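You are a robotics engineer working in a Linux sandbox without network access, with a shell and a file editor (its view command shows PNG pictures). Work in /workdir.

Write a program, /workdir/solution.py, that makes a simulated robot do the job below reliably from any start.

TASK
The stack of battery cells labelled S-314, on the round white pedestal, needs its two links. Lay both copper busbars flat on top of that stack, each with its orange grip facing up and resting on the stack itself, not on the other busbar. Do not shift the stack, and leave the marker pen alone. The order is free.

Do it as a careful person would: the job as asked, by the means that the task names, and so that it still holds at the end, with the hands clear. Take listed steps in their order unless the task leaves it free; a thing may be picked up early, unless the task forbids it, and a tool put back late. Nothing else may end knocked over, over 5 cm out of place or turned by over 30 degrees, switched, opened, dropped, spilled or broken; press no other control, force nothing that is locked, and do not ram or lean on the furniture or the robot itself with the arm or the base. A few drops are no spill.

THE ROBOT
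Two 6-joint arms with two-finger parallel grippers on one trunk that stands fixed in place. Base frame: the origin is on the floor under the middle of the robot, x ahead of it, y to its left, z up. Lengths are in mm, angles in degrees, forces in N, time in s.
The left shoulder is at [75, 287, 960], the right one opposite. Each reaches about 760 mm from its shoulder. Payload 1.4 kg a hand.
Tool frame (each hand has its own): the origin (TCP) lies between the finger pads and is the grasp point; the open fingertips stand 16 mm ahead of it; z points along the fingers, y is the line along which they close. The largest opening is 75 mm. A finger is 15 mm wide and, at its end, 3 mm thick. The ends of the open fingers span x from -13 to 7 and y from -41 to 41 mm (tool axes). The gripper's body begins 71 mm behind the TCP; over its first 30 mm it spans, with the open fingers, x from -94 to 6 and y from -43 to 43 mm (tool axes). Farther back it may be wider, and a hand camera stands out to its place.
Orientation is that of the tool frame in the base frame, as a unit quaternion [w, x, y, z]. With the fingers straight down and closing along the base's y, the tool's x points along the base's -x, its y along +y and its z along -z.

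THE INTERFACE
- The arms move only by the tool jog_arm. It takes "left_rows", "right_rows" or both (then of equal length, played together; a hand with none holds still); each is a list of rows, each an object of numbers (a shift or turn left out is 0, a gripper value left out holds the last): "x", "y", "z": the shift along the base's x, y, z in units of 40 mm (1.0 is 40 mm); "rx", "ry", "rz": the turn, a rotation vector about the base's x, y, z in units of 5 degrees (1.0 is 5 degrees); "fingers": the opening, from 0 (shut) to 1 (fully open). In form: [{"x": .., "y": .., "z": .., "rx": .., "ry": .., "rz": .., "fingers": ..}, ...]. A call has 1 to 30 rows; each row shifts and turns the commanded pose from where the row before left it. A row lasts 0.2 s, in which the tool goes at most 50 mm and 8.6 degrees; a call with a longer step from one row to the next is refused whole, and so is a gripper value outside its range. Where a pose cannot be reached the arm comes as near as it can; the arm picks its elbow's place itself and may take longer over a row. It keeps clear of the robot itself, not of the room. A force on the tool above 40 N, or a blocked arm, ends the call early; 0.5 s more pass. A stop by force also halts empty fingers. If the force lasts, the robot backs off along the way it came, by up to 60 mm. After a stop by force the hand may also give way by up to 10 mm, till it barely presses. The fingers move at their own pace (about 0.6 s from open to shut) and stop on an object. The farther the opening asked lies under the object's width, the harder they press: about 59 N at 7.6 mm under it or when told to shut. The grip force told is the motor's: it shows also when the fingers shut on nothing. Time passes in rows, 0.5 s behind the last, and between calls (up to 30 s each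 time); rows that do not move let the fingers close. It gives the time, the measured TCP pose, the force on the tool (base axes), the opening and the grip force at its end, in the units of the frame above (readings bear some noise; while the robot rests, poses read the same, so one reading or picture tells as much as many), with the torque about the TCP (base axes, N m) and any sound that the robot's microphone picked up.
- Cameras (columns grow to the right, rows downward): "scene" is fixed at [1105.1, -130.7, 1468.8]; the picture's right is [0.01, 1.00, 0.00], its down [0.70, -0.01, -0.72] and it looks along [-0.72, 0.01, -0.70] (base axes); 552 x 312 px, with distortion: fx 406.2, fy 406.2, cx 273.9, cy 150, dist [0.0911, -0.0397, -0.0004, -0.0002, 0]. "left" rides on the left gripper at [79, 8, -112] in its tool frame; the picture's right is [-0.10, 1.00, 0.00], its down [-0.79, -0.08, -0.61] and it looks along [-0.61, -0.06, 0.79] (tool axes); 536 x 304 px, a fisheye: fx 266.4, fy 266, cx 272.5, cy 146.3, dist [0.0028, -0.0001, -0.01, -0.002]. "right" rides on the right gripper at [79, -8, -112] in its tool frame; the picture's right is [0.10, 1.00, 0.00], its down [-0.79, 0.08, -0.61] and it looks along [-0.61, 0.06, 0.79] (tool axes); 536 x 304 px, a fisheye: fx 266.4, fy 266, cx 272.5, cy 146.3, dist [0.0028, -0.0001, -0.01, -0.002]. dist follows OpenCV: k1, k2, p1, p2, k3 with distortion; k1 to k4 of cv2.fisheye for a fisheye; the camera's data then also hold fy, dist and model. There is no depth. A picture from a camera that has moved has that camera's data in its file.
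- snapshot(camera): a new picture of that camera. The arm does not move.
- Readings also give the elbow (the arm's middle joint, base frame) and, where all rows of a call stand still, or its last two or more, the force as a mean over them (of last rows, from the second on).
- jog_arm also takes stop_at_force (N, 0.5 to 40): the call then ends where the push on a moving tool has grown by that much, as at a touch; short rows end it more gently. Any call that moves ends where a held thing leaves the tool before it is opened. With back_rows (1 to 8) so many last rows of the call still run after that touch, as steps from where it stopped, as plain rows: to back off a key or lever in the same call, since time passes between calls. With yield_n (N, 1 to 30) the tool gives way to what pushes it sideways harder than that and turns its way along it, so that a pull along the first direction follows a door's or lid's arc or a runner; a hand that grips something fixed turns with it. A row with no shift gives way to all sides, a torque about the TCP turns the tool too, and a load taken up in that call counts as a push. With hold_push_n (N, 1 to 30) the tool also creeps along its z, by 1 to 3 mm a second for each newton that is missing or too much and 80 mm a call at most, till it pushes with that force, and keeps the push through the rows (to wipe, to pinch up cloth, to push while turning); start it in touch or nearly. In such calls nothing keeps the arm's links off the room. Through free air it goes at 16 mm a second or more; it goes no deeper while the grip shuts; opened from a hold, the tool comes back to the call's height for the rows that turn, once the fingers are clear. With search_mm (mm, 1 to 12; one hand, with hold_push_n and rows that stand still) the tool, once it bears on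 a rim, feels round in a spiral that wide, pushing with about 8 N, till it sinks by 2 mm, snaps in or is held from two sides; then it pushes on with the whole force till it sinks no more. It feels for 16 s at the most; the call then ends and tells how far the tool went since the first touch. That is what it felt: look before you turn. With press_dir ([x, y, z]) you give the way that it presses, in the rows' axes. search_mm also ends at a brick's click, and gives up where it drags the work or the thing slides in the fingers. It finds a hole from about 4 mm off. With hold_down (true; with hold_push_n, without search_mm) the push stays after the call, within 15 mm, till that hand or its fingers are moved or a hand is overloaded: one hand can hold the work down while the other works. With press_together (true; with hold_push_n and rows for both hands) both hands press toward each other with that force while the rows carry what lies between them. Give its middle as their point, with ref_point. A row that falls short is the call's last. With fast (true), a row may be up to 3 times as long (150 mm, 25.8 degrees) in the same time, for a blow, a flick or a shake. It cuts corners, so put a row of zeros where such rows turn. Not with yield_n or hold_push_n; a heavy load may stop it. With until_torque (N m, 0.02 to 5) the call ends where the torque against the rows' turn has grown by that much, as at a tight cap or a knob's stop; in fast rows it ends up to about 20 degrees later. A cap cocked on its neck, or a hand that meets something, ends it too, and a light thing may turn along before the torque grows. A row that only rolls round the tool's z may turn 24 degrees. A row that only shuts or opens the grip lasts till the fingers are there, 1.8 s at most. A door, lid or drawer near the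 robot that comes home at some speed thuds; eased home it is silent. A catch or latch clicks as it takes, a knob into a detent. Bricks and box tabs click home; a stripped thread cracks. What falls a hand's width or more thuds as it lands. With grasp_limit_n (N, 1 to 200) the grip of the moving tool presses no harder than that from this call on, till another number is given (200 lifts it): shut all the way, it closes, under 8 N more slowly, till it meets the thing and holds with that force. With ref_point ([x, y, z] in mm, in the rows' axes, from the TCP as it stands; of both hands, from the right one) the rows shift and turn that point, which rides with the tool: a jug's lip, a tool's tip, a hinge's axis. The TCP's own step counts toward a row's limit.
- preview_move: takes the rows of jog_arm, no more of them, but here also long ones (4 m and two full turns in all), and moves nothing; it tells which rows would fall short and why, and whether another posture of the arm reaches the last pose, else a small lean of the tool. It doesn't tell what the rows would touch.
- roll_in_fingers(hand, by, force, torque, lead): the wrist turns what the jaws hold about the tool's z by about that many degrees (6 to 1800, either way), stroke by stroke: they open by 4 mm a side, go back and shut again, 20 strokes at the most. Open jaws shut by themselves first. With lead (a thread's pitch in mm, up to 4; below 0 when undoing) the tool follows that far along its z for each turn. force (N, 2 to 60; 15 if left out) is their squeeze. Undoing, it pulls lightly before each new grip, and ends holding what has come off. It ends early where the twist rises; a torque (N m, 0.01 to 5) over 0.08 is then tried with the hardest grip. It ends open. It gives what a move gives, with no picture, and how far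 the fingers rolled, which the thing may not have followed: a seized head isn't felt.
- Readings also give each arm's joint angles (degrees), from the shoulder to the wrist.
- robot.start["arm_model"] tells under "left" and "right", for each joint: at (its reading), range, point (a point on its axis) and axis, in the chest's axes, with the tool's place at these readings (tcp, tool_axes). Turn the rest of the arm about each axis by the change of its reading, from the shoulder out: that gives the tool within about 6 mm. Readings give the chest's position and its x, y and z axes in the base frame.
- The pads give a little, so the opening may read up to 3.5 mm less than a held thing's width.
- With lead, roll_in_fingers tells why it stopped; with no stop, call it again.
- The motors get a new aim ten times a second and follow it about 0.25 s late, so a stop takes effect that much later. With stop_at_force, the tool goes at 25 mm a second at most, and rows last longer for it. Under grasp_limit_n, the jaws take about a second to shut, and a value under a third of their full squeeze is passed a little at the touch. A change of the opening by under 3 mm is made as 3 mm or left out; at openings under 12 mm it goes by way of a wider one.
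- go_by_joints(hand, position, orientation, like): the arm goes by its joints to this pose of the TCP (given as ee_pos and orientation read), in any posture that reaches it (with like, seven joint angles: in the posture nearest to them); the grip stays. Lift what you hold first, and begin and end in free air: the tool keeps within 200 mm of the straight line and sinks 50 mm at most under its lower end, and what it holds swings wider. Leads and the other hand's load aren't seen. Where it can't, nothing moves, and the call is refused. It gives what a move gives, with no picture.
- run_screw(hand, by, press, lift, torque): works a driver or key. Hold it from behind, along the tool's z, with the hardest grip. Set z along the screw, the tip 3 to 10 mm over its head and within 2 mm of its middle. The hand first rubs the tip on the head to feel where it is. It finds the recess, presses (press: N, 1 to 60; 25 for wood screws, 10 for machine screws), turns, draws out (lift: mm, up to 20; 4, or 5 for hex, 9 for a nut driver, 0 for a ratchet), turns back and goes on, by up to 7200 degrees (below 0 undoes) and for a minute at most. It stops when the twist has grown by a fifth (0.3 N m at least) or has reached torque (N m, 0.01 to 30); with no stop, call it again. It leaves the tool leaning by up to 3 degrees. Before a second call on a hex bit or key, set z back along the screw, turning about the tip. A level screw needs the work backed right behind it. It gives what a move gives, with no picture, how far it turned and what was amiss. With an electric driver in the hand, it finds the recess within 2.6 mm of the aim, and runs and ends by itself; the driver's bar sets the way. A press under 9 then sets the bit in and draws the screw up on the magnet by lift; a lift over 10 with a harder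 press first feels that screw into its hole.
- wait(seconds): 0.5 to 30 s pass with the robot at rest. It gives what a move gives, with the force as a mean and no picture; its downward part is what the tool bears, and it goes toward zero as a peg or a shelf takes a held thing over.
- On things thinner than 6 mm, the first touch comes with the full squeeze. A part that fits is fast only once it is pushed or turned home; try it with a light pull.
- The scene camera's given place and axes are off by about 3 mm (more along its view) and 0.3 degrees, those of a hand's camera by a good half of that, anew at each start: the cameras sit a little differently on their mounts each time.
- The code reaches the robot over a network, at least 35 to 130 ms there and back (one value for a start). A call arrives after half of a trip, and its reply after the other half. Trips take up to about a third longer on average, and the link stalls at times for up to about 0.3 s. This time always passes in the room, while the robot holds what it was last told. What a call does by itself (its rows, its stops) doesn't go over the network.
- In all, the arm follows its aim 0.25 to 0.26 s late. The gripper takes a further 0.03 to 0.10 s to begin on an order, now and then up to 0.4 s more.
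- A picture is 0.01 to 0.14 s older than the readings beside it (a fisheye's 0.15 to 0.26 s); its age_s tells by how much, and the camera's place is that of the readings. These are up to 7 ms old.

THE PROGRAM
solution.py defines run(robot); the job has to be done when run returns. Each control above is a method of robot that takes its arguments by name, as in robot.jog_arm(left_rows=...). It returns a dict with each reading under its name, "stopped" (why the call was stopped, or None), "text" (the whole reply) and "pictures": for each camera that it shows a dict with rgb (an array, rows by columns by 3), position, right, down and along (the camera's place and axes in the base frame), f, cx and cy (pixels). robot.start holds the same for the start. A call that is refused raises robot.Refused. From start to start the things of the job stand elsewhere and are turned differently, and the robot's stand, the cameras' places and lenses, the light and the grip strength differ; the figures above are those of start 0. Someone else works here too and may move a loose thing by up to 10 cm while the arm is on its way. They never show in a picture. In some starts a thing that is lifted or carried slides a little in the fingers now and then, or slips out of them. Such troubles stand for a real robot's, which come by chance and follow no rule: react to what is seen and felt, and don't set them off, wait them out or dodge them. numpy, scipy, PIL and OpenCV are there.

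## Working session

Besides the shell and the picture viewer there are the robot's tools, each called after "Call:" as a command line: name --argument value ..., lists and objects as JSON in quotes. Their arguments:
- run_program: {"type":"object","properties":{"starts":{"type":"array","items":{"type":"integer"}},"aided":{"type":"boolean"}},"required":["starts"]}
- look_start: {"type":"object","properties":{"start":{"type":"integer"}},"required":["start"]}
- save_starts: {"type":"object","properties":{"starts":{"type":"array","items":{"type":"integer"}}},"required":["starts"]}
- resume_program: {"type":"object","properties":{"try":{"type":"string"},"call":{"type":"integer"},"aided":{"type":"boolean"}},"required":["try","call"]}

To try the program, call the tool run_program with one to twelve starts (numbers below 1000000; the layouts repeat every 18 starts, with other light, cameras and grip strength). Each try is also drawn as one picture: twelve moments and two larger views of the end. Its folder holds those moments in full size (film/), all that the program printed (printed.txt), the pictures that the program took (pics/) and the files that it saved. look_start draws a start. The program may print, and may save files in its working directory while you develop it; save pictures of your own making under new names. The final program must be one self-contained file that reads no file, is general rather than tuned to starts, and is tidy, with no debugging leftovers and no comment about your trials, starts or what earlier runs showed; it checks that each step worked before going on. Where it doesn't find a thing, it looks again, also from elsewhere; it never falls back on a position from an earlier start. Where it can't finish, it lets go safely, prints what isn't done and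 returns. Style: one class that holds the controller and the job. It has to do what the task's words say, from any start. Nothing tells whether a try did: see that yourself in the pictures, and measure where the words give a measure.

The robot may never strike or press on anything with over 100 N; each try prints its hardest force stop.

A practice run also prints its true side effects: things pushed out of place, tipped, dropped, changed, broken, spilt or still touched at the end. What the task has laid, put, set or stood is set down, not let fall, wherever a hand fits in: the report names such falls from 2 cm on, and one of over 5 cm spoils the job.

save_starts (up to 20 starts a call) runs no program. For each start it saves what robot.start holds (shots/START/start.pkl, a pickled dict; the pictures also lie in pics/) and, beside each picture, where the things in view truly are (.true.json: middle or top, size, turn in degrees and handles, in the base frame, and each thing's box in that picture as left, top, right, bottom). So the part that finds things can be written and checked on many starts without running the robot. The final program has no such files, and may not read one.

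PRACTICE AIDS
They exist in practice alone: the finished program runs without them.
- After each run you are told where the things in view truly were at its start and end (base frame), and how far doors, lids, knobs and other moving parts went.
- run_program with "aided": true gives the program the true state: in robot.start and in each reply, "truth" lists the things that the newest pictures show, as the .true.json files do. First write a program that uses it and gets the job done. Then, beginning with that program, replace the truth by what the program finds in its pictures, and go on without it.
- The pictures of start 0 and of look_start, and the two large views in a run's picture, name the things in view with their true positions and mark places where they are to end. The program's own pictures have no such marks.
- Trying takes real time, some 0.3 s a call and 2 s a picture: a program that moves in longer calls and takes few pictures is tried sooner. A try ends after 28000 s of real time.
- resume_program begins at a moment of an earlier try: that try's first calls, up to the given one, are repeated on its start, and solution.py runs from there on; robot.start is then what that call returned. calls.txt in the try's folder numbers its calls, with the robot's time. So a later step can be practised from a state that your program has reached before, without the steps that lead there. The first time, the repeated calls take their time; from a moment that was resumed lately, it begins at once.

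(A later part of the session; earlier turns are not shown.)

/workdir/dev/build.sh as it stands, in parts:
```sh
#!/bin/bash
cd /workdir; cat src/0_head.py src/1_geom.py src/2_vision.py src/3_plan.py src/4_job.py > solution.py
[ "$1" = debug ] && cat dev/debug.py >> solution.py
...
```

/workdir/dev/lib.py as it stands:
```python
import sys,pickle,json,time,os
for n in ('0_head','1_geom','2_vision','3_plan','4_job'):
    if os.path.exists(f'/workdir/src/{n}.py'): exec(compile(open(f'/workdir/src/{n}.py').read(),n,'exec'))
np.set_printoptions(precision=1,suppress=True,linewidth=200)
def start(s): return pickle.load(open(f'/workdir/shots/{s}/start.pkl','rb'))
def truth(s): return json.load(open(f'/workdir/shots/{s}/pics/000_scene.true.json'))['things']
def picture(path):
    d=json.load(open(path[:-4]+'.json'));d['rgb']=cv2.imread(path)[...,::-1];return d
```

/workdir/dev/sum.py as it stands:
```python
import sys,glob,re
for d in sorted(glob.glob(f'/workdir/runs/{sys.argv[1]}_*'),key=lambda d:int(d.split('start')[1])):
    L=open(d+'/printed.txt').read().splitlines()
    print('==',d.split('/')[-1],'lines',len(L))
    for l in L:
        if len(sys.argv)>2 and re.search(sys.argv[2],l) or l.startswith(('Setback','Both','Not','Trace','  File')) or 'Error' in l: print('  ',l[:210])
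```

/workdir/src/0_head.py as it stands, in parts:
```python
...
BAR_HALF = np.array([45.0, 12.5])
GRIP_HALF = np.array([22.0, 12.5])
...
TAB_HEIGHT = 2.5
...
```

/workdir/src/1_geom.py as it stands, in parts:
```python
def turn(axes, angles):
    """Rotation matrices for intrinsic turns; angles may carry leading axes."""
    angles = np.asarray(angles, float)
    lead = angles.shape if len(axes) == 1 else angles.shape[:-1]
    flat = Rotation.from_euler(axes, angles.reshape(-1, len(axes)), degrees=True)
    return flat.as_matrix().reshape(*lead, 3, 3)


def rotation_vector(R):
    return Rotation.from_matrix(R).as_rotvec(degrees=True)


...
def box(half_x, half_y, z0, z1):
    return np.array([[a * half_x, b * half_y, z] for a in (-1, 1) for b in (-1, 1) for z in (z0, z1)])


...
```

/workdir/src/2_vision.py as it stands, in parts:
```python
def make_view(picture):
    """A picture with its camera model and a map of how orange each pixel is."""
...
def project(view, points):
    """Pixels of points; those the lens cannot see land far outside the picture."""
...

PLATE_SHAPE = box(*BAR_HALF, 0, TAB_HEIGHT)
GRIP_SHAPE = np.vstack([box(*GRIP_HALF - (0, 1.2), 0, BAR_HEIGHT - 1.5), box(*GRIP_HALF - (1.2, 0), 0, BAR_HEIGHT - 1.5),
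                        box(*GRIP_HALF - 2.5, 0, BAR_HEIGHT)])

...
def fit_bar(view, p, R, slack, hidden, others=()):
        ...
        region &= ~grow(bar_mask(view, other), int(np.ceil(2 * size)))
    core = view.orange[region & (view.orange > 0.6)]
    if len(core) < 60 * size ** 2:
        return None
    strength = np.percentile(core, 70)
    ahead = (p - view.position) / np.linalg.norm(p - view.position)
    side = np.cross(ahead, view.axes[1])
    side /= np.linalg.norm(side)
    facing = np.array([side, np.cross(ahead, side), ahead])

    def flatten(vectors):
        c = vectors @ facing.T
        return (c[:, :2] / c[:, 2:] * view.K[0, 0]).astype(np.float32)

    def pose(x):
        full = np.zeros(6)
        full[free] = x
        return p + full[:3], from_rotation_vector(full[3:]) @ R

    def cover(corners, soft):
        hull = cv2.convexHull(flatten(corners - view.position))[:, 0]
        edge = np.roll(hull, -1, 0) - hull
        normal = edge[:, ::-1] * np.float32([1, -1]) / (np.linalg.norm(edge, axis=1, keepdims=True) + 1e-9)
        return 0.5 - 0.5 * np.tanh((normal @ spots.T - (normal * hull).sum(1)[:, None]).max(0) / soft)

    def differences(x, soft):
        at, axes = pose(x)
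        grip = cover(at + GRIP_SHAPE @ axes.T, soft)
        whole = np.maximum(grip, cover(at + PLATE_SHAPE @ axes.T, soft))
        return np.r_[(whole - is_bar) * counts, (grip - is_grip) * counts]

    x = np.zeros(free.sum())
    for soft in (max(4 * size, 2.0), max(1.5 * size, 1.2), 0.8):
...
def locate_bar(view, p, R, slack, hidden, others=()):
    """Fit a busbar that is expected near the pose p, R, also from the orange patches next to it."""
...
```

```bash
cd /workdir && python3 dev/sum.py 013 . | head -230; ls runs/013_start5/pics | head -100 | tr '\n' ' '
```

```text
== 013_start0 lines 49
   6 survey stack [ 763.  -103.7] y161 [501.6 133.5 770. ] y58 m0.08 s1.17 | [ 618.2 -151.8  770. ] y112 m0.09 s1.00 [622 -148 777 y113 t0] [506 136 777 y58 t0]
   6 choose_grasp right ends=True cost 0 head 382 tilt 45 layer right [622 -148 777 y113 t0] [506 136 777 y58 t0]
   Setback: something has been moved.
   19 survey stack [ 763.  -103.7] y161 [ 553.  -211.2  770. ] y110 m0.10 s1.06 | [501.7 133.3 770. ] y58 m0.08 s1.17 [558 -208 777 y110 t0] [506 136 777 y58 t0]
   19 choose_grasp right ends=True cost 0 head 380 tilt 45 layer right [558 -208 777 y110 t0] [506 136 777 y58 t0]
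   24 sight d[10.7  4.8  0.6] E[-4.5  3.1  3. ] miss[-65.9   1.1  38. ] m0.05 str295 [558 -208 777 y110 t0] [506 136 777 y58 t0]
   27 sight d[ 9.   4.9 -0.3] E[-4.5  3.8  2.9] miss[-7.3 -2.  24.9] m0.04 str358 [558 -208 777 y110 t0] [506 136 777 y58 t0]
   30 touch_down err [ 3.2 -0.7  4.9] str361 [558 -207 777 y109 t0] [506 136 777 y58 t0]
   30 sight d[9.1 5.9 0.4] E[-4.7  2.2  2. ] miss[ 2.1 -1.6  4.8] m0.04 str362 [558 -207 777 y109 t0] [506 136 777 y58 t0]
   Setback: stopped in row 5 (right hand): the held thing left the tool; the commanded pose is now the measured one.
   38 survey stack [ 763.  -103.7] y161 [501.6 133.3 770. ] y58 m0.08 s1.17 | [ 548.8 -212.5  770. ] y111 m0.10 s1.05 [554 -209 777 y111 t0] [506 136 777 y58 t0]
   38 choose_grasp right ends=True cost 0 head 381 tilt 45 layer right [554 -209 777 y111 t0] [506 136 777 y58 t0]
   44 sight d[10.4  6.   0.1] E[-4.6  3.5  2.8] miss[-65.1  -0.5  40.7] m0.04 str295 [554 -209 777 y111 t0] [506 136 777 y58 t0]
   46 sight d[ 9.3  4.9 -0.3] E[-4.7  4.1  2.4] miss[-6.6 -1.4 25.6] m0.04 str357 [554 -209 777 y111 t0] [506 136 777 y58 t0]
   50 touch_down err [4.2 1.  4.7] str359 [555 -208 777 y109 t0] [506 136 777 y58 t0]
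   50 sight d[10.9  6.4  0.3] E[-4.6  2.5  0.8] miss[2.4 0.1 4.8] m0.04 str359 [555 -208 777 y109 t0] [506 136 777 y58 t0]
   53 check_hold [13.8  2.4 19.2] rot[-3.1 -1.3  3.8] w42.9 [552 -209 807 y109 t1] [506 136 777 y58 t0]
   57 check_hold [14.6  2.1 17.7] rot[-2.1 -1.9  5. ] w42.9 [747 -104 888 y78 t34] [506 136 777 y58 t0]
   57 hover [ 753.2 -102.1  861. ] y-99 tilt 78.0 cost 20 err [ -3.9   0.8 -14.2] [747 -104 888 y78 t34] [506 136 777 y58 t0]
   63 touch_down err [1.2 1.  7.2] str486 [751 -101 874 y79 t36] [506 136 777 y58 t0]
   63 correct 4.1 [ 0.9 -3.9] m0.05 off [-0.9  3.9  7.2] 2.1 tilt 78.0 [751 -101 874 y79 t36] [506 136 777 y58 t0]
   71 touch_down err [ 0.8 -0.2  0.4] str484 [750 -99 874 y81 t36] [506 136 777 y58 t0]
   71 correct 1.8 [-0.4 -1.6] m0.06 off [-0.5  5.5  7.6] 3.4 tilt 78.0 [750 -99 874 y81 t36] [506 136 777 y58 t0]
   74 let_go  [753 -100 868 y82 t0] [506 136 777 y58 t0]
   80 survey stack [ 762.9 -103.8] y161 [ 749.7 -103.1  863.5] y82 m0.07 s1.15 mg10 | [501.7 133.3 770. ] y58 m0.08 s1.17 [753 -100 868 y82 t0] [506 136 777 y58 t0]
   80 choose_grasp left ends=True cost 14 head 328 tilt 45 layer right [753 -100 868 y82 t0] [506 136 777 y58 t0]
   85 sight d[12.  -5.5  3.3] E[ 0.9  2.  -0.4] miss[-65.4  -3.4  39.9] m0.04 str271 [753 -100 868 y82 t0] [506 136 777 y58 t0]
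   88 sight d[11.4 -5.9  1.8] E[ 0.5  2.5 -1.1] miss[-9.7 -1.4 23. ] m0.05 str328 [753 -100 868 y82 t0] [506 136 777 y58 t0]
   91 touch_down err [-0.7 -1.1  1.3] str333 [753 -100 868 y82 t0] [507 135 777 y59 t0]
   91 sight d[12.2 -6.9  2. ] E[ 0.6  0.9 -0.4] miss[-2.2 -0.7  1.5] m0.05 str332 [753 -100 868 y82 t0] [507 135 777 y59 t0]
   94 check_hold [ 9.1 -0.7 19.8] rot[ 1.3  0.7 -0.3] w42.8 [753 -100 868 y82 t0] [502 135 808 y59 t1]
   98 check_hold [ 9.2 -1.6 19.8] rot[1.4 2.1 0.1] w42.8 [753 -100 868 y82 t0] [545 -40 803 y86 t3]
   98 hover [556. -48. 770.] y264 tilt None cost 14 err [-4.6 -0.  -6.9] [753 -100 868 y82 t0] [545 -40 803 y86 t3]
   102 touch_down err [-1.1 -1.   4.3] str455 [753 -100 868 y82 t0] [549 -41 778 y86 t5]
   105 let_go  [753 -100 868 y82 t0] [549 -41 777 y87 t0]
   111 survey stack [ 762.9 -103.8] y161 [ 749.7 -103.   863.5] y82 m0.07 s1.15 mg10 | [543.7 -44.2 770. ] y87 m0.09 s1.05 [753 -100 868 y82 t0] [549 -41 777 y87 t0]
   111 choose_grasp right ends=True cost 3 head 357 tilt 45 layer right [753 -100 868 y82 t0] [549 -41 777 y87 t0]
   117 sight d[7.4 7.  2.9] E[-2.9  2.4  3.2] miss[-59.3  -7.   39.1] m0.04 str374 [753 -100 868 y82 t0] [549 -41 777 y87 t0]
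   120 sight d[6.3 5.2 2.4] E[-3.   2.5  2.8] miss[-6.9 -1.3 24. ] m0.04 str425 [753 -100 868 y82 t0] [549 -41 777 y87 t0]
   123 touch_down err [2.1 1.2 5.3] str425 [753 -100 868 y82 t0] [549 -41 777 y87 t0]
   123 sight d[6.7 7.1 2.9] E[-2.8  1.   3.2] miss[0.9 0.1 5.1] m0.08 str427 [753 -100 868 y82 t0] [549 -41 777 y87 t0]
   126 check_hold [12.9  1.4 19.9] rot[-2.   0.7  2.2] w42.8 [753 -100 868 y82 t0] [547 -41 810 y87 t1]
   130 check_hold [13.7  1.8 19. ] rot[-2.1 -1.4  2. ] w42.8 [753 -100 868 y82 t0] [705 -92 909 y83 t34]
   130 hover [711.1 -95.4 866. ] y-99 tilt 78.0 cost 18 err [-2.3 -1.5 -8.7] [753 -100 868 y82 t0] [705 -92 909 y83 t34]
   137 touch_down err [-0.3  0.4 -3.4] str445 [753 -100 868 y82 t0] [708 -92 880 y83 t35]
   137 correct 1.5 [ 0.3 -0.3] m0.06 off [-0.8  5.8  4.2] 1.0 tilt 78.0 [753 -100 868 y82 t0] [708 -92 880 y83 t35]
   140 let_go  [753 -100 868 y82 t0] [711 -91 873 y82 t0]
   146 survey stack [ 762.8 -103.5] y160 [ 749.5 -103.   863.5] y82 m0.07 s1.15 mg9 | [705.4 -94.9 863.5] y83 m0.09 s1.10 mg-4 [753 -100 868 y82 t0] [711 -91 873 y82 t0]
   Both busbars lie on the stack.
== 013_start4 lines 57
   6 survey stack [ 808.  -138.3] y45 [578.1  -7.8 770. ] y83 m0.09 s1.05 | [ 653.4 -213.5  770. ] y38 m0.08 s0.92 [655 -211 777 y-141 t0] [579 -5 777 y84 t0]
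   6 choose_grasp right ends=True cost 3 head 353 tilt 45 layer right [655 -211 777 y-141 t0] [579 -5 777 y84 t0]
   13 sight d[ 3.8  6.8 -4.6] E[1.5 4.9 0. ] miss[-57.9  -4.5  42.3] m0.05 str432 [655 -211 777 y-141 t0] [579 -5 777 y84 t0]
   15 sight d[ 3.7  4.6 -2.9] E[1.6 4.6 0.3] miss[-7.9  0.2 21.1] m0.08 str477 [655 -211 777 y-141 t0] [579 -5 777 y84 t0]
   19 touch_down err [0.2 1.6 3.8] str476 [655 -211 777 y-141 t0] [581 -4 777 y84 t0]
   19 sight d[ 5.8  5.4 -2.5] E[1.5 3.7 0.6] miss[-2.4  0.1  3.8] m0.10 str476 [655 -211 777 y-141 t0] [581 -4 777 y84 t0]
   22 check_hold [ 8.1  1.3 22.5] rot[ 0.6 -1.6 -1.1] w42.9 [655 -211 777 y-141 t0] [579 -4 807 y84 t1]
   Setback: stopped in row 7 (right hand): the held thing left the tool; the commanded pose is now the measured one.
   31 survey stack [ 808.  -138.3] y45 [628.9 -37.6 770. ] y102 m0.09 s1.06 | [ 653.5 -213.5  770. ] y38 m0.08 s0.92 [655 -211 777 y-141 t0] [630 -34 777 y102 t0]
   31 choose_grasp right ends=True cost 0 head 372 tilt 45 layer right [655 -211 777 y-141 t0] [630 -34 777 y102 t0]
   38 sight d[ 4.5  8.7 -4.3] E[1.6 5.1 0.5] miss[-60.6  -5.5  44.1] m0.04 str424 [655 -211 777 y-141 t0] [630 -34 777 y102 t0]
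   40 sight d[ 4.   5.3 -2.8] E[ 1.5  5.6 -0.2] miss[-6.   1.  23.8] m0.04 str490 [655 -211 777 y-141 t0] [630 -34 777 y102 t0]
   44 touch_down err [3.3 0.7 4.6] str493 [655 -211 777 y-141 t0] [630 -34 777 y102 t0]
   44 sight d[ 5.2  5.3 -1.9] E[ 1.4  4.5 -0.2] miss[ 2.5 -0.3  4.4] m0.04 str494 [655 -211 777 y-141 t0] [630 -34 777 y102 t0]
   47 check_hold [12.4  1.  19. ] rot[ 0.1 -2.7 -1.6] w42.9 [655 -211 777 y-141 t0] [628 -35 809 y102 t1]
   52 check_hold [13.3  0.9 17.9] rot[ 0.9 -2.5 -0.8] w42.9 [655 -211 777 y-141 t0] [785 -152 891 y119 t35]
   52 hover [ 797.2 -144.5  861. ] y-60 tilt 78.0 cost 32 err [ -3.9  -3.3 -14.4] [655 -211 777 y-141 t0] [785 -152 891 y119 t35]
   57 touch_down err [-0.6 -0.3  4.4] str503 [655 -211 777 y-141 t0] [789 -150 874 y120 t37]
   57 correct 5.8 [-3.5 -3.6] m0.05 off [3.5 3.6 4.4] -1.7 tilt 78.0 [655 -211 777 y-141 t0] [789 -150 874 y120 t37]
   64 touch_down err [-1.6 -0.7 -0.4] str505 [655 -211 777 y-141 t0] [791 -147 874 y118 t36]
   64 correct 2.2 [-1.2 -1.8] m0.05 off [4.7 5.4 4. ] -1.4 tilt 78.0 [655 -211 777 y-141 t0] [791 -147 874 y118 t36]
   67 let_go  [655 -211 777 y-141 t0] [794 -146 868 y119 t0]
   74 survey stack [ 807.8 -138.3] y45 [ 793.9 -149.   863.5] y119 m0.06 s1.16 mg11 | [ 653.4 -213.5  770. ] y38 m0.08 s0.92 [655 -211 777 y-141 t0] [794 -146 868 y119 t0]
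   74 choose_grasp right ends=False cost 16 head 38 tilt 45 layer right [655 -211 777 y-141 t0] [794 -146 868 y119 t0]
   80 sight d[11.  13.1 -7.5] E[ 0.5 -2.4  0.8] miss[-65.3  -2.2  54.1] m0.09 str421 [655 -211 777 y-141 t0] [794 -146 868 y119 t0]
   83 sight d[ 9.  13.9 -5.6] E[ 1.8 -2.5  1.4] miss[-6.9 -3.3 18. ] m0.15 str453 [655 -211 777 y-141 t0] [794 -146 868 y119 t0]
   87 touch_down err [ 3.  -0.8  7.6] str460 [655 -211 777 y-141 t0] [794 -146 868 y119 t0]
   87 sight d[ 6.5 11.8 -5.8] E[3.9 1.5 2.6] miss[ 2.4 -2.8  7.7] m0.16 str459 [655 -211 777 y-141 t0] [794 -146 868 y119 t0]
   88 sight d[ 8.1  9.  -5.3] E[ 2.  -3.   0.9] miss[-6.8  4.4 19.9] m0.15 str474 [655 -211 777 y-141 t0] [794 -146 868 y119 t0]
   93 touch_down err [4.5 0.5 7.1] str456 [655 -211 777 y-141 t0] [794 -146 868 y119 t0]
   93 sight d[ 6.8 11.  -5.3] E[3.8 1.2 2.7] miss[ 0.5 -5.3  7.4] m0.14 str457 [655 -211 777 y-141 t0] [794 -146 868 y119 t0]
   94 sight d[ 8.  12.1 -5.9] E[ 2.3 -3.1  1.4] miss[-9.3  1.6 21. ] m0.15 str472 [655 -211 777 y-141 t0] [794 -146 868 y119 t0]
   98 touch_down err [-2.9 -0.5  9.6] str457 [655 -211 777 y-141 t0] [794 -146 868 y119 t0]
   98 sight d[ 7.1 12.  -6.4] E[3.8 1.8 3. ] miss[-5.3  1.   9.4] m0.16 str458 [655 -211 777 y-141 t0] [794 -146 868 y119 t0]
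   Setback: the fingers did not get round the grip.
   106 survey stack [ 807.8 -138.3] y45 [ 793.9 -149.   863.5] y119 m0.06 s1.16 mg11 | [ 653.4 -213.5  770. ] y38 m0.08 s0.91 [655 -211 777 y-141 t0] [794 -146 868 y119 t0]
   106 choose_grasp right ends=True cost 27 head 320 tilt 45 layer right [655 -211 777 y-141 t0] [794 -146 868 y119 t0]
   112 sight d[ 7.4  2.6 -6.4] E[2.9 3.7 3.6] miss[-58.6  -1.4  44.4] m0.07 str471 [655 -211 777 y-141 t0] [794 -146 868 y119 t0]
   114 sight d[ 6.6  1.2 -4.4] E[3.2 4.2 3.9] miss[-6.8 -2.2 22.4] m0.08 str484 [655 -211 777 y-141 t0] [794 -146 868 y119 t0]
   119 touch_down err [2.8 0.1 3.4] str487 [655 -211 777 y-141 t0] [794 -146 868 y119 t0]
   119 sight d[ 7.   1.3 -3.4] E[3.2 2.  6.9] miss[ 1.9 -0.2  2.8] m0.16 str487 [655 -211 777 y-141 t0] [794 -146 868 y119 t0]
   122 check_hold [17.   0.2 13.9] rot[ 6.9  0.4 -0.2] w43.9 [649 -207 809 y-131 t0] [794 -146 868 y119 t0]
   Setback: stopped in row 11 (right hand): the held thing left the tool; the commanded pose is now the measured one.
   131 survey stack [ 807.8 -138.3] y45 [ 793.9 -149.   863.5] y119 m0.06 s1.16 mg11 | [ 635.6 -277.   770. ] y95 m0.11 s1.14 [638 -274 777 y96 t0] [794 -146 868 y119 t0]
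   131 choose_grasp right ends=True cost 0 head 365 tilt 45 layer right [638 -274 777 y96 t0] [794 -146 868 y119 t0]
   137 sight d[ 6.6  8.1 -4.6] E[1.4 5.2 1.8] miss[-62.8  -2.5  41.9] m0.04 str367 [638 -274 777 y96 t0] [794 -146 868 y119 t0]
   139 sight d[ 5.3  7.3 -3.7] E[1.5 5.7 1.6] miss[-6.1  0.3 23.7] m0.04 str440 [638 -274 777 y96 t0] [794 -146 868 y119 t0]
   143 touch_down err [3.9 1.  4.9] str442 [639 -274 777 y97 t0] [794 -146 868 y119 t0]
   143 sight d[ 7.7  5.9 -2.4] E[1.2 4.3 2.3] miss[2.2 1.5 4.3] m0.04 str442 [639 -274 777 y97 t0] [794 -146 868 y119 t0]
   146 check_hold [12.6  1.  19.3] rot[ 0.8 -3.  -1.6] w42.9 [636 -271 807 y97 t1] [794 -146 868 y119 t0]
   150 check_hold [13.3  1.2 18.3] rot[ 0.9 -3.1 -0.9] w42.9 [752 -166 905 y118 t36] [794 -146 868 y119 t0]
   150 hover [ 760.1 -165.6  866. ] y-60 tilt 78.0 cost 27 err [-4.5  0.6 -9.4] [752 -166 905 y118 t36] [794 -146 868 y119 t0]
   155 touch_down err [-2.   0.7  0. ] str468 [754 -165 879 y119 t37] [794 -146 868 y119 t0]
   155 correct 2.0 [0.4 1.6] m0.06 off [4.2 3.8 4.1] -0.3 tilt 78.0 [754 -165 879 y119 t37] [794 -146 868 y119 t0]
   158 let_go  [757 -164 873 y120 t0] [794 -146 868 y119 t0]
   164 survey stack [ 808.  -138.6] y45 [ 793.6 -149.1  863.5] y119 m0.05 s1.16 mg11 | [ 754.9 -167.3  863.5] y118 m0.07 s1.12 mg-8 [757 -164 873 y120 t0] [794 -146 868 y119 t0]
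   Both busbars lie on the stack.
== 013_start5 lines 77
   6 survey stack [784.9 -45.4] y-135 [504.9  48.5 770. ] y58 m0.08 s1.03 | [668.1  53.9 770. ] y22 m0.06 s1.11 [670 50 777 y23 t0] [508 44 777 y-121 t0]
   6 choose_grasp left ends=True cost 14 head 328 tilt 45 layer right [670 50 777 y23 t0] [508 44 777 y-121 t0]
   12 sight d[  0.3  -2.9 -13. ] E[-2.8  5.8  1.5] miss[-60.2   0.2  51.7] m0.19 str303 [670 50 777 y23 t0] [508 44 777 y-121 t0]
   14 sight d[ 3.  -1.9 -8.5] E[-3.3  6.5  0.7] miss[-8.4 -4.3 21.9] m0.10 str372 [670 50 777 y23 t0] [508 44 777 y-121 t0]
   19 touch_down err [ 0.4 -2.  -0.2] str379 [670 50 777 y23 t0] [509 44 777 y-122 t0]
   19 sight d[ 4.3 -2.2 -7.1] E[-2.8  5.   0.7] miss[ 1.1 -0.6 -0.4] m0.18 str377 [670 50 777 y23 t0] [509 44 777 y-122 t0]
   22 check_hold [ 7.4  0.  17.7] rot[-2.6 -3.5  2.4] w42.9 [670 50 777 y23 t0] [504 44 808 y-122 t1]
   25 check_hold [ 7.5  0.9 17.8] rot[-2.3 -0.6  2.6] w42.9 [670 50 777 y23 t0] [531 27 807 y-97 t2]
   25 hover [540.  28. 770.] y264 tilt None cost 12 err [-3.   2.4 -5. ] [670 50 777 y23 t0] [531 27 807 y-97 t2]
   31 touch_down err [-0.1 -0.5  1.8] str396 [670 50 777 y23 t0] [533 22 780 y-97 t6]
   34 let_go  [670 50 777 y23 t0] [534 22 777 y-97 t0]
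   40 survey stack [784.9 -45.4] y-135 [531.2  25.8 770. ] y83 m0.09 s1.03 | [668.1  53.9 770. ] y22 m0.06 s1.11 [670 50 777 y23 t0] [534 22 777 y-97 t0]
   40 choose_grasp right ends=True cost 5 head 353 tilt 45 layer right [670 50 777 y23 t0] [534 22 777 y-97 t0]
   Setback: something has been moved.
   54 survey stack [784.9 -45.4] y-135 [510.3 -66.3 770. ] y83 m0.10 s1.01 | [668.1  53.9 770. ] y22 m0.06 s1.11 [670 50 777 y23 t0] [514 -69 777 y-97 t0]
   54 choose_grasp right ends=True cost 3 head 353 tilt 45 layer right [670 50 777 y23 t0] [514 -69 777 y-97 t0]
   60 sight d[ 6.  -8.5 -6. ] E[-2.8  5.2  1.6] miss[-62.1   7.6  45.3] m0.04 str346 [670 50 777 y23 t0] [514 -69 777 y-97 t0]
   63 sight d[ 5.9 -9.  -4.8] E[-2.6  5.9  1.5] miss[-8.2 -1.4 24.1] m0.04 str392 [670 50 777 y23 t0] [514 -69 777 y-97 t0]
   66 touch_down err [0.6 2.2 2.7] str396 [670 50 777 y23 t0] [514 -69 777 y-96 t0]
   66 sight d[ 6.8 -7.1 -4.2] E[-2.7  4.9  1.7] miss[0.2 1.1 2.9] m0.05 str396 [670 50 777 y23 t0] [514 -69 777 y-96 t0]
   70 check_hold [10.   0.5 20. ] rot[-2.4 -3.9  0.9] w42.9 [670 50 777 y23 t0] [512 -70 808 y-96 t1]
   75 check_hold [10.9  0.3 18.3] rot[-1.9 -3.9  1.4] w42.9 [670 50 777 y23 t0] [757 -59 901 y-57 t38]
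   75 hover [774.7 -52.6 861. ] y-55 tilt 78.0 cost 22 err [-2.6 -1.5 -9.3] [670 50 777 y23 t0] [757 -59 901 y-57 t38]
   80 touch_down err [-2.3  0.5 -1.5] str499 [670 50 777 y23 t0] [757 -58 874 y-56 t37]
   80 correct 12.5 [-12.5   1.2] m0.05 off [12.5 -1.2 -1.5] 2.8 tilt 78.0 [670 50 777 y23 t0] [757 -58 874 y-56 t37]
   87 touch_down err [-2.1  0.9 -0.1] str507 [670 50 777 y23 t0] [769 -59 875 y-53 t43]
   87 correct 0.8 [-0.9  0.4] m0.07 off [13.5 -1.6 -1.6] 2.8 tilt 82.0 [670 50 777 y23 t0] [769 -59 875 y-53 t43]
   90 let_go  [670 50 777 y23 t0] [773 -56 868 y-53 t0]
   98 survey stack [784.7 -45.5] y-135 [771.9 -53.  863.5] y126 m0.06 s1.18 mg10 | [668.1  53.9 770. ] y22 m0.06 s1.11 [670 50 777 y23 t0] [773 -56 868 y-53 t0]
   98 choose_grasp right ends=False cost 51 head 22 tilt 49 layer right [670 50 777 y23 t0] [773 -56 868 y-53 t0]
   105 sight d[ 19.4   0.5 -13.8] E[-1.2 -0.   1.3] miss[-68.    8.4  55.8] m0.08 str447 [670 50 777 y23 t0] [773 -56 868 y-53 t0]
   107 sight d[20.7  1.  -9.2] E[-0.9  0.1  0.9] miss[-10.1   0.1  14.1] m0.12 str503 [670 50 777 y23 t0] [773 -56 868 y-53 t0]
   111 touch_down err [3.4 2.8 9. ] str505 [670 50 777 y23 t0] [773 -56 868 y-53 t0]
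   111 sight d[18.9  2.8 -6.9] E[-0.7  1.4  1.2] miss[ 3.1 -1.   6.1] m0.13 str508 [670 50 777 y23 t0] [773 -56 868 y-53 t0]
   114 check_hold [-4.8  0.2 44.8] rot[-66.8   5.7 -58.5] w23.8 [667 49 807 y23 t1] [773 -56 868 y-53 t0]
   117 check_hold [-2.  -0.7 39.2] rot[-65.6   6.2 -58.7] w23.8 [561 -70 807 y-12 t1] [773 -56 868 y-53 t0]
   117 hover [580. -72. 770.] y348 tilt None cost 18 err [-9.1  0.2 -4.8] [561 -70 807 y-12 t1] [773 -56 868 y-53 t0]
   124 touch_down err [0.8 0.6 1. ] str389 [571 -67 778 y-11 t3] [773 -56 868 y-53 t0]
   127 let_go  [571 -67 777 y-11 t0] [773 -56 868 y-53 t0]
   133 survey stack [784.8 -45.5] y-135 [771.9 -53.1 863.5] y126 m0.06 s1.18 mg10 | [567.7 -64.5 770. ] y170 m0.09 s1.03 [571 -67 777 y-11 t0] [773 -56 868 y-53 t0]
   133 choose_grasp right ends=True cost 8 head 440 tilt 45 layer right [571 -67 777 y-11 t0] [773 -56 868 y-53 t0]
   139 sight d[ 4.7 -1.5 -7.9] E[-0.1  4.7  1. ] miss[-51.7   4.9  47.3] m0.14 str458 [571 -67 777 y-11 t0] [773 -56 868 y-53 t0]
   141 sight d[ 6.4 -1.1 -5.7] E[0.2 4.7 1.8] miss[-6.3  2.5 20.3] m0.16 str484 [571 -67 777 y-11 t0] [773 -56 868 y-53 t0]
   145 touch_down err [ 4.5 -0.6  3. ] str485 [571 -67 777 y-11 t0] [773 -56 868 y-53 t0]
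   145 sight d[ 6.4 -0.7 -5.4] E[ 0.2 -0.3  3.4] miss[-0.6 -5.1  3.2] m0.26 str486 [571 -67 777 y-11 t0] [773 -56 868 y-53 t0]
   149 check_hold [10.7 -0.2 19.4] rot[-0.8  1.9 -0.3] w42.9 [574 -68 809 y-10 t1] [773 -56 868 y-53 t0]
   Setback: stopped in row 5 (right hand): the held thing left the tool; the commanded pose is now the measured one.
   157 survey stack [784.8 -45.5] y-135 [771.8 -53.1 863.5] y126 m0.06 s1.18 mg10 | [579.3 -49.7 770. ] y-5 m0.08 s1.04 [582 -53 777 y-6 t0] [773 -56 868 y-53 t0]
   157 choose_grasp right ends=False cost 17 head -5 tilt 45 layer right [582 -53 777 y-6 t0] [773 -56 868 y-53 t0]
   163 sight d[12.3 -8.4 -9.8] E[-1.6 -0.6  0.1] miss[-62.1   6.7  55. ] m0.11 str403 [582 -53 777 y-6 t0] [773 -56 868 y-53 t0]
   166 sight d[13.4 -7.7 -8.2] E[-4.1 -0.8 -1.1] miss[-10.   -1.9  19.5] m0.13 str435 [582 -53 777 y-6 t0] [773 -56 868 y-53 t0]
   170 touch_down err [2.2 1.  7.5] str446 [582 -53 777 y-6 t0] [773 -56 868 y-53 t0]
   170 sight d[ 9.3 -4.3 -7.5] E[-2.4  3.   0.5] miss[ 4.  -0.5  7. ] m0.17 str448 [582 -53 777 y-6 t0] [773 -56 868 y-53 t0]
   171 sight d[12.8 -8.3 -7.1] E[-2.5 -1.2 -0.5] miss[-10.6   3.4  22.8] m0.14 str450 [582 -53 777 y-6 t0] [773 -56 868 y-53 t0]
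   175 touch_down err [1.  1.4 5.7] str440 [582 -53 777 y-6 t0] [773 -56 868 y-53 t0]
   175 sight d[10.1 -5.5 -8.1] E[-1.8  3.1  0. ] miss[ 1.1 -0.3  6.4] m0.16 str440 [582 -53 777 y-6 t0] [773 -56 868 y-53 t0]
   178 check_hold [13.7  1.1 20. ] rot[-67.2  -0.3 -59.1] w24.1 [581 -54 809 y-6 t0] [773 -56 868 y-53 t0]
   182 check_hold [11.8  1.8 20.8] rot[-67.3  -2.3 -60.5] w24.1 [570 -77 812 y59 t3] [773 -56 868 y-53 t0]
   182 hover [580. -72. 770.] y60 tilt None cost 16 err [-1.5 -0.3 -3.5] [570 -77 812 y59 t3] [773 -56 868 y-53 t0]
   189 touch_down err [-0.9 -1.8 -1.8] str417 [572 -81 778 y58 t3] [773 -56 868 y-53 t0]
   192 let_go  [572 -81 777 y58 t0] [773 -56 868 y-53 t0]
   198 survey stack [784.7 -45.5] y-135 [771.9 -53.  863.5] y126 m0.06 s1.18 mg10 | [568.3 -78.  770. ] y57 m0.09 s1.04 [572 -81 777 y58 t0] [773 -56 868 y-53 t0]
   198 choose_grasp right ends=True cost 9 head 327 tilt 45 layer right [572 -81 777 y58 t0] [773 -56 868 y-53 t0]
   204 sight d[ 4.9 -8.1 -1.3] E[-2.9  3.4  2.9] miss[-61.5   4.1  40.5] m0.07 str460 [572 -81 777 y58 t0] [773 -56 868 y-53 t0]
   207 sight d[ 4.4 -8.5 -2.5] E[-3.1  4.4  2.2] miss[-8.2 -3.7 25.9] m0.06 str473 [572 -81 777 y58 t0] [773 -56 868 y-53 t0]
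   211 touch_down err [1.4 1.8 3.1] str479 [572 -81 777 y58 t0] [773 -56 868 y-53 t0]
   211 sight d[ 5.2 -6.1 -1.8] E[-3.   2.8  2.9] miss[1.1 0.8 3.3] m0.11 str480 [572 -81 777 y58 t0] [773 -56 868 y-53 t0]
   214 check_hold [13.5  0.4 20.6] rot[-2.5 -1.1  1.1] w42.8 [572 -80 812 y58 t1] [773 -56 868 y-53 t0]
   220 check_hold [14.1  1.  19.9] rot[-2.9 -1.3  1.1] w42.8 [740 -95 903 y136 t41] [773 -56 868 y-53 t0]
   220 hover [744.4 -86.5 861. ] y-45 tilt 82.0 cost 20 err [-2.2  0.2 -9. ] [740 -95 903 y136 t41] [773 -56 868 y-53 t0]
   225 touch_down err [-0.9  1.8  3.9] str485 [742 -96 881 y136 t41] [773 -56 868 y-53 t0]
   225 correct 4.4 [-1.6 -4.3] m0.06 off [15.   2.7  2.4] 2.9 tilt 82.0 [742 -96 881 y136 t41] [773 -56 868 y-53 t0]
   234 touch_down err [-0.2 -0.  -1.8] str488 [745 -94 879 y136 t42] [773 -56 868 y-53 t0]
   234 correct 1.8 [ 1.7 -1.3] m0.06 off [13.4  4.   0.6] 2.3 tilt 82.0 [745 -94 879 y136 t42] [773 -56 868 y-53 t0]
   237 let_go  [745 -91 873 y144 t0] [773 -56 868 y-53 t0]
   244 survey stack [784.7 -45.6] y-135 [771.7 -53.1 863.5] y126 m0.05 s1.18 mg10 | [741.5 -90.7 863.5] y143 m0.07 s1.16 mg-6 [745 -91 873 y144 t0] [773 -56 868 y-53 t0]
   Both busbars lie on the stack.
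000_left.json 000_left.png 000_right.json 000_right.png 000_scene.json 000_scene.png 004_scene.json 004_scene.png 007_scene.json 007_scene.png 008_left.json 008_left.png 010_left.json 010_left.png 016_left.json 016_left.png 020_left.json 020_left.png 022_left.json 022_left.png 023_scene.json 023_scene.png 034_scene.json 034_scene.png 037_scene.json 037_scene.png 041_scene.json 041_scene.png 044_scene.json 044_scene.png 045_right.json 045_right.png 047_right.json 047_right.png 052_right.json 052_right.png 055_right.json 055_right.png 058_right.json 058_right.png 059_scene.json 059_scene.png 066_scene.json 066_scene.png 074_scene.json 074_scene.png 080_scene.json 080_scene.png 083_scene.json 083_scene.png 084_right.json 084_right.png 086_right.json 086_right.png 091_right.json 091_right.png 094_right.json 094_right.png 097_right.json 097_right.png 098_scene.json 098_scene.png 110_scene.json 110_scene.png 112_scene.json 112_scene.png 113_right.json 113_right.png 115_right.json 115_right.png 119_right.json 119_right.png 123_right.json 123_right.png 127_scene.json 127_scene.png 129_scene.json 129_scene.png 130_right.json 130_right.png 132_right.json 132_right.png 136_right.json 136_right.png 138_right.json 138_right.png 143_right.json 143_right.png 146_right.json 146_right.png 149_right.json 149_right.png 150_scene.json 150_scene.png 161_scene.json 161_scene.png 163_scene.json 163_scene.png 164_right.json 164_right.png 
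```

```bash
cd /workdir && cat > dev/ov.py <<'EOF'
exec(open('/workdir/dev/lib.py').read())
# usage: ov.py  path  x y z yaw   (repeat)
a=sys.argv[1:]
ims=[]
for i in range(0,len(a),5):
    path=a[i]; p=np.array(list(map(float,a[i+1:i+4]))); yaw=float(a[i+4])
    v=make_view(picture(path)); v.covered=v.grey<0.3*v.level
    b=locate_bar(v,p,turn('Z',yaw),(20,20,20,4,4,8),v.covered)
    b=locate_bar(v,b.p,b.R,(10,10,10,4,4,8),v.covered)
    print(path,b.p,rotation_vector(b.R@turn('Z',yaw).T)@turn('Z',yaw),round(b.misfit,3))
    c=project(v,b.p[None])[0]; S=4
    x0=int(np.clip(c[0]-90,0,536-180)); y0=int(np.clip(c[1]-85,0,304-150))
    im=cv2.resize(v.rgb[y0:y0+150,x0:x0+180,::-1].copy(),None,fx=S,fy=S,interpolation=cv2.INTER_CUBIC)
    for shape,col in ((PLATE_SHAPE,(0,255,0)),(GRIP_SHAPE,(255,0,0))):
        px=(project(v,b.p+shape@b.R.T)-[x0,y0]+0.5)*S-0.5
        cv2.polylines(im,[cv2.convexHull(px.astype(np.int32))],True,col,1)
    ims.append(im)
while len(ims)%2: ims.append(0*ims[0])
cv2.imwrite('/workdir/ov.png',np.vstack([np.hstack(ims[i:i+2]) for i in range(0,len(ims),2)]))
EOF
python3 dev/ov.py runs/013_start5/pics/084_right.png 687 54 756 22 runs/013_start5/pics/091_right.png 687 56 763 22 runs/013_start5/pics/130_right.png 591 -58 760 -5 runs/013_start5/pics/136_right.png 588 -54 762 -5
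```

```text
runs/013_start5/pics/084_right.png [688.7  54.8 755.8] [-1.7 -0.2  1.7] 0.072
runs/013_start5/pics/091_right.png [686.4  56.4 763.1] [-0.8  1.6  1.7] 0.129
runs/013_start5/pics/130_right.png [592.2 -58.4 760. ] [-2.3 -0.7  0.1] 0.105
runs/013_start5/pics/136_right.png [588.1 -53.9 762.3] [-1.7  3.4  0.8] 0.169
```

View /workdir/ov.png

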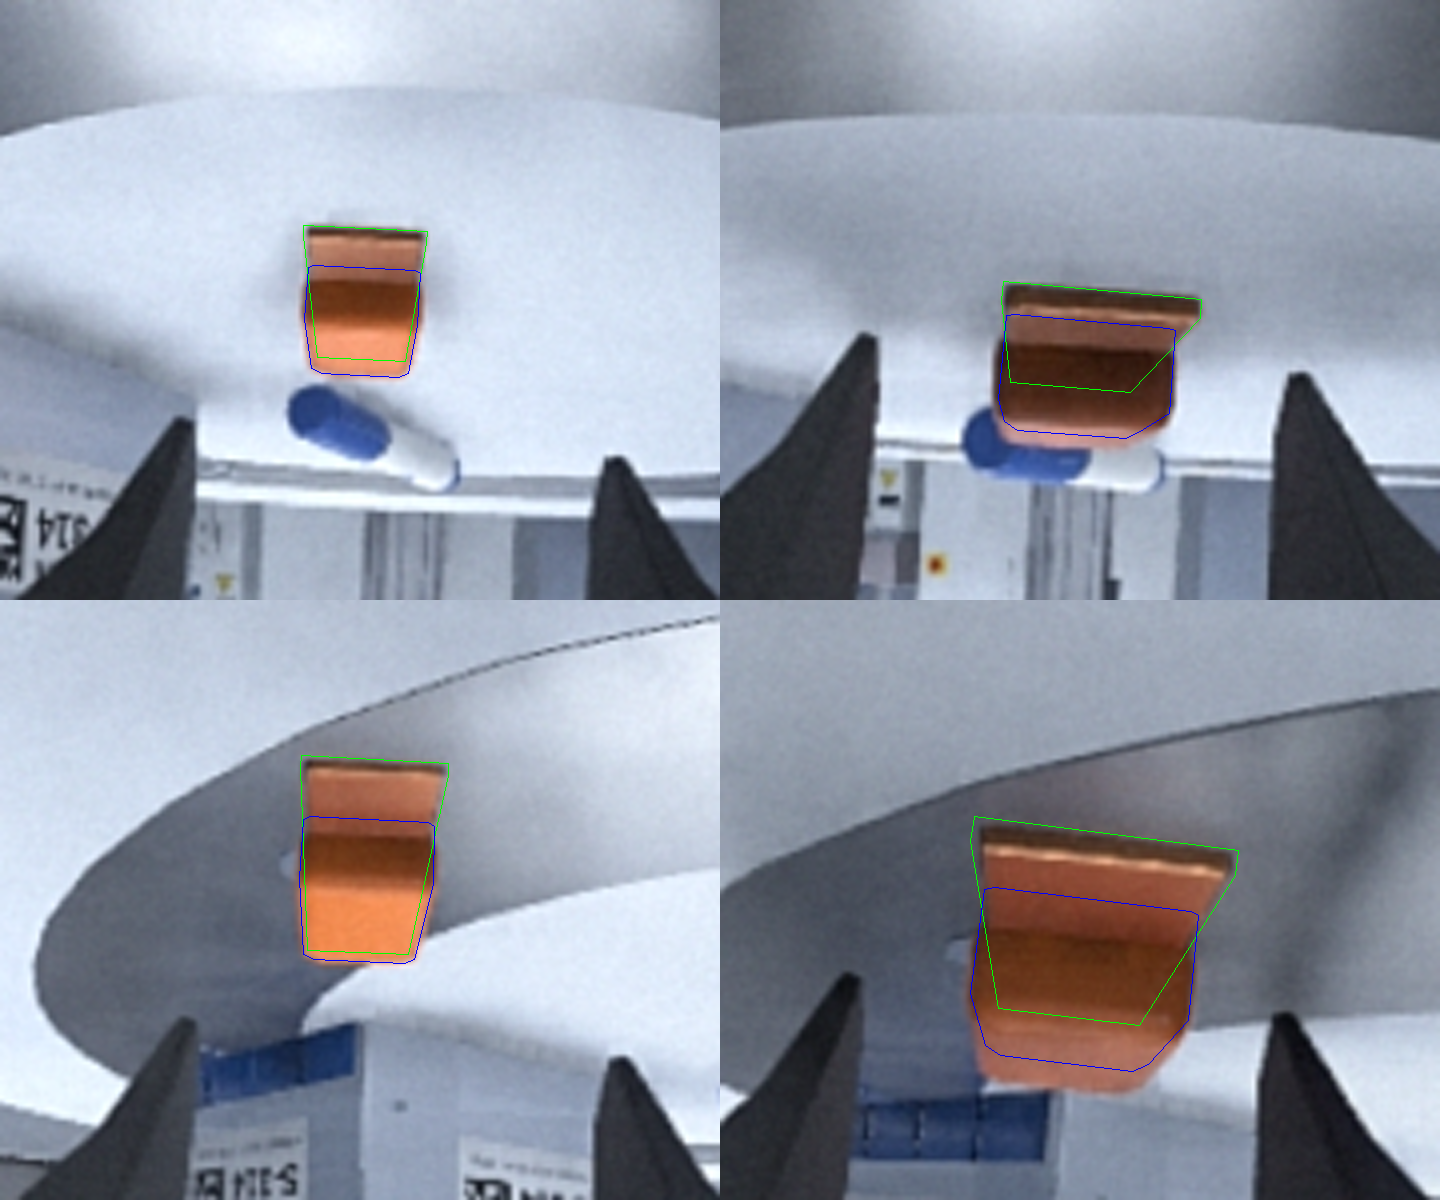

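```bash
cd /workdir && python3 - <<'EOF'
s=open('src/2_vision.py').read()
s=s.replace("""        whole = np.maximum(grip, cover(at + PLATE_SHAPE @ axes.T, soft))
        return np.r_""","""        whole = np.maximum(grip, cover(at + PLATE_SHAPE @ axes.T, soft))
        if abs(along_bar) > 2 * GRIP_HALF[0]:
            grip = np.minimum(grip, 1 - cover(at + TAB_SHAPE * (np.sign(along_bar), 1, 1) @ axes.T, soft))
        return np.r_""")
s=s.replace("""    facing = np.array([side, np.cross(ahead, side), ahead])
""","""    facing = np.array([side, np.cross(ahead, side), ahead])
    along_bar = (view.position - p) @ R[:, 0]       # seen from an end, the near tab hides the foot of the grip
""")
s=s.replace("""PLATE_SHAPE = box(*BAR_HALF, 0, TAB_HEIGHT)
""","""PLATE_SHAPE = box(*BAR_HALF, 0, TAB_HEIGHT)
TAB_SHAPE = np.maximum(PLATE_SHAPE, (GRIP_HALF[0], -np.inf, 0))
""")
open('src/2_vision.py','w').write(s)
EOF
python3 dev/ov.py runs/013_start5/pics/084_right.png 687 54 756 22 runs/013_start5/pics/091_right.png 687 56 763 22 runs/013_start5/pics/130_right.png 591 -58 760 -5 runs/013_start5/pics/136_right.png 588 -54 762 -5 runs/013_start5/pics/115_right.png 574 -66 764 170 runs/013_start5/pics/119_right.png 574 -66 764 170
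```

```text
runs/013_start5/pics/084_right.png [688.   54.4 755.9] [-1.9 -0.   1.7] 0.073
runs/013_start5/pics/091_right.png [687.2  56.8 763.2] [-0.3  1.2  1.8] 0.146
runs/013_start5/pics/130_right.png [592.6 -58.4 759.9] [-2.3 -0.8  0.1] 0.127
runs/013_start5/pics/136_right.png [588.8 -53.9 762.4] [-1.7  3.   0.8] 0.211
runs/013_start5/pics/115_right.png [574.2 -65.7 764.3] [ 4.7 -0.2  1.9] 0.163
runs/013_start5/pics/119_right.png [574.1 -64.9 764.4] [-1.4 -0.2  3.6] 0.26
```

View /workdir/ov.png

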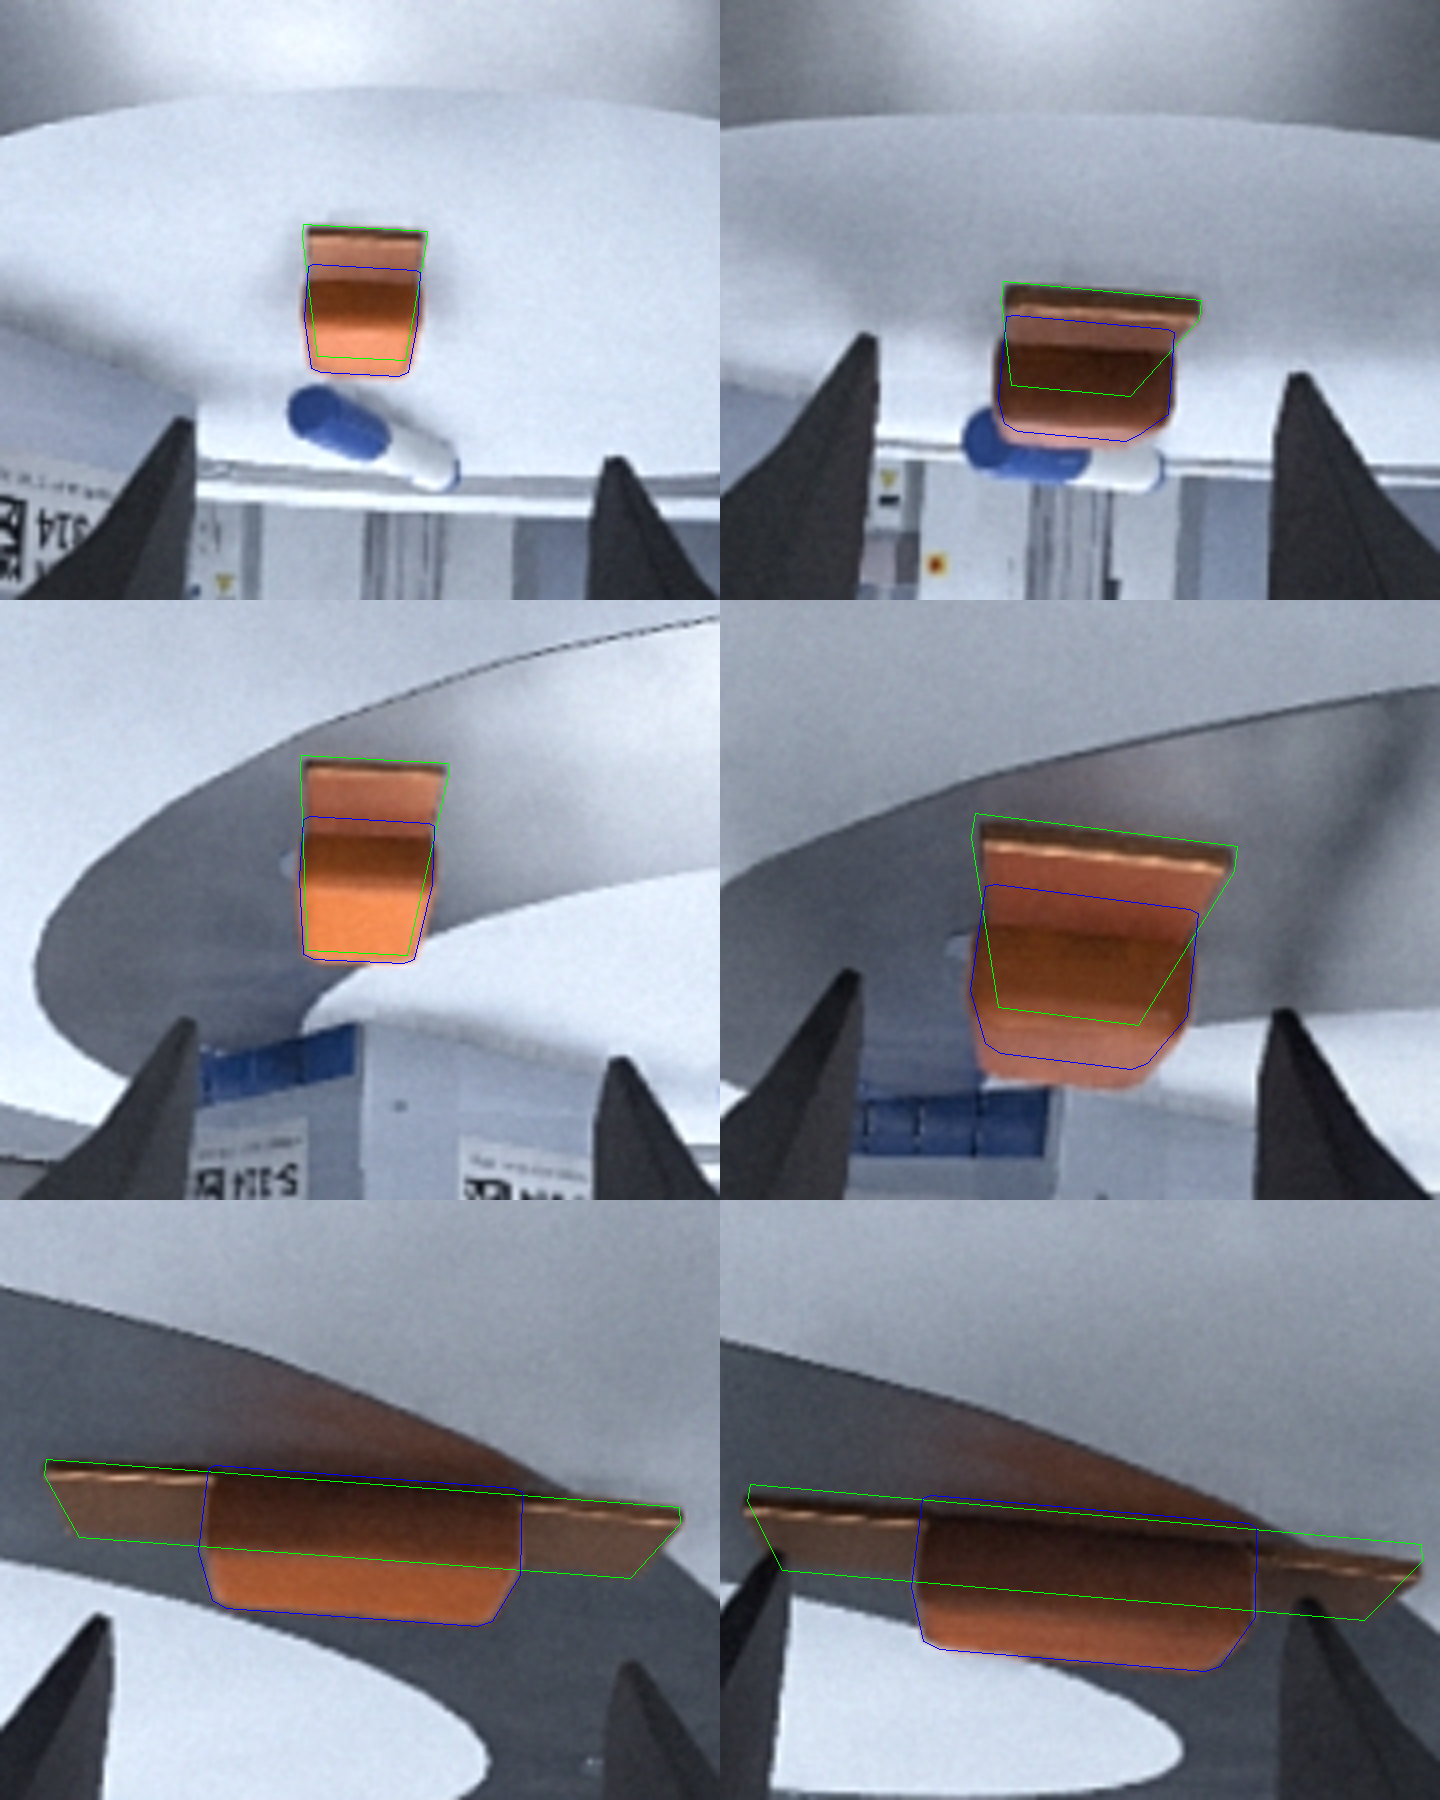

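```bash
cd /workdir && cat > dev/ov2.py <<'EOF'
exec(open('/workdir/dev/lib.py').read())
a=sys.argv[1:]
ims=[]
for i in range(0,len(a),5):
    path=a[i]; p=np.array(list(map(float,a[i+1:i+4]))); yaw=float(a[i+4])
    v=make_view(picture(path))
    c=project(v,p[None])[0]; S=2
    x0=int(np.clip(c[0]-90,0,536-180)); y0=int(np.clip(c[1]-85,0,304-150))
    o=v.orange[y0:y0+150,x0:x0+180]
    st=np.percentile(o[o>0.6],70); val=o/st
    isb,isg=np.clip((val-0.08)/0.2,0,1),np.clip((val-0.5)/0.3,0,1)
    print(st)
    row=[v.rgb[y0:y0+150,x0:x0+180,::-1]]+[np.repeat((np.clip(m,0,1)*255).astype(np.uint8)[...,None],3,2) for m in (val/1.3,isb,isg)]
    ims.append(cv2.resize(np.hstack(row),None,fx=S,fy=S))
cv2.imwrite('/workdir/ov.png',np.vstack(ims))
EOF
python3 dev/ov2.py runs/013_start5/pics/084_right.png 687 54 756 22 runs/013_start5/pics/091_right.png 687 56 763 22 runs/013_start5/pics/136_right.png 588 -54 762 -5  runs/013_start5/pics/119_right.png 574 -66 764 170
```

```text
1.0969635
0.95146084
1.1205997
0.8806111
```

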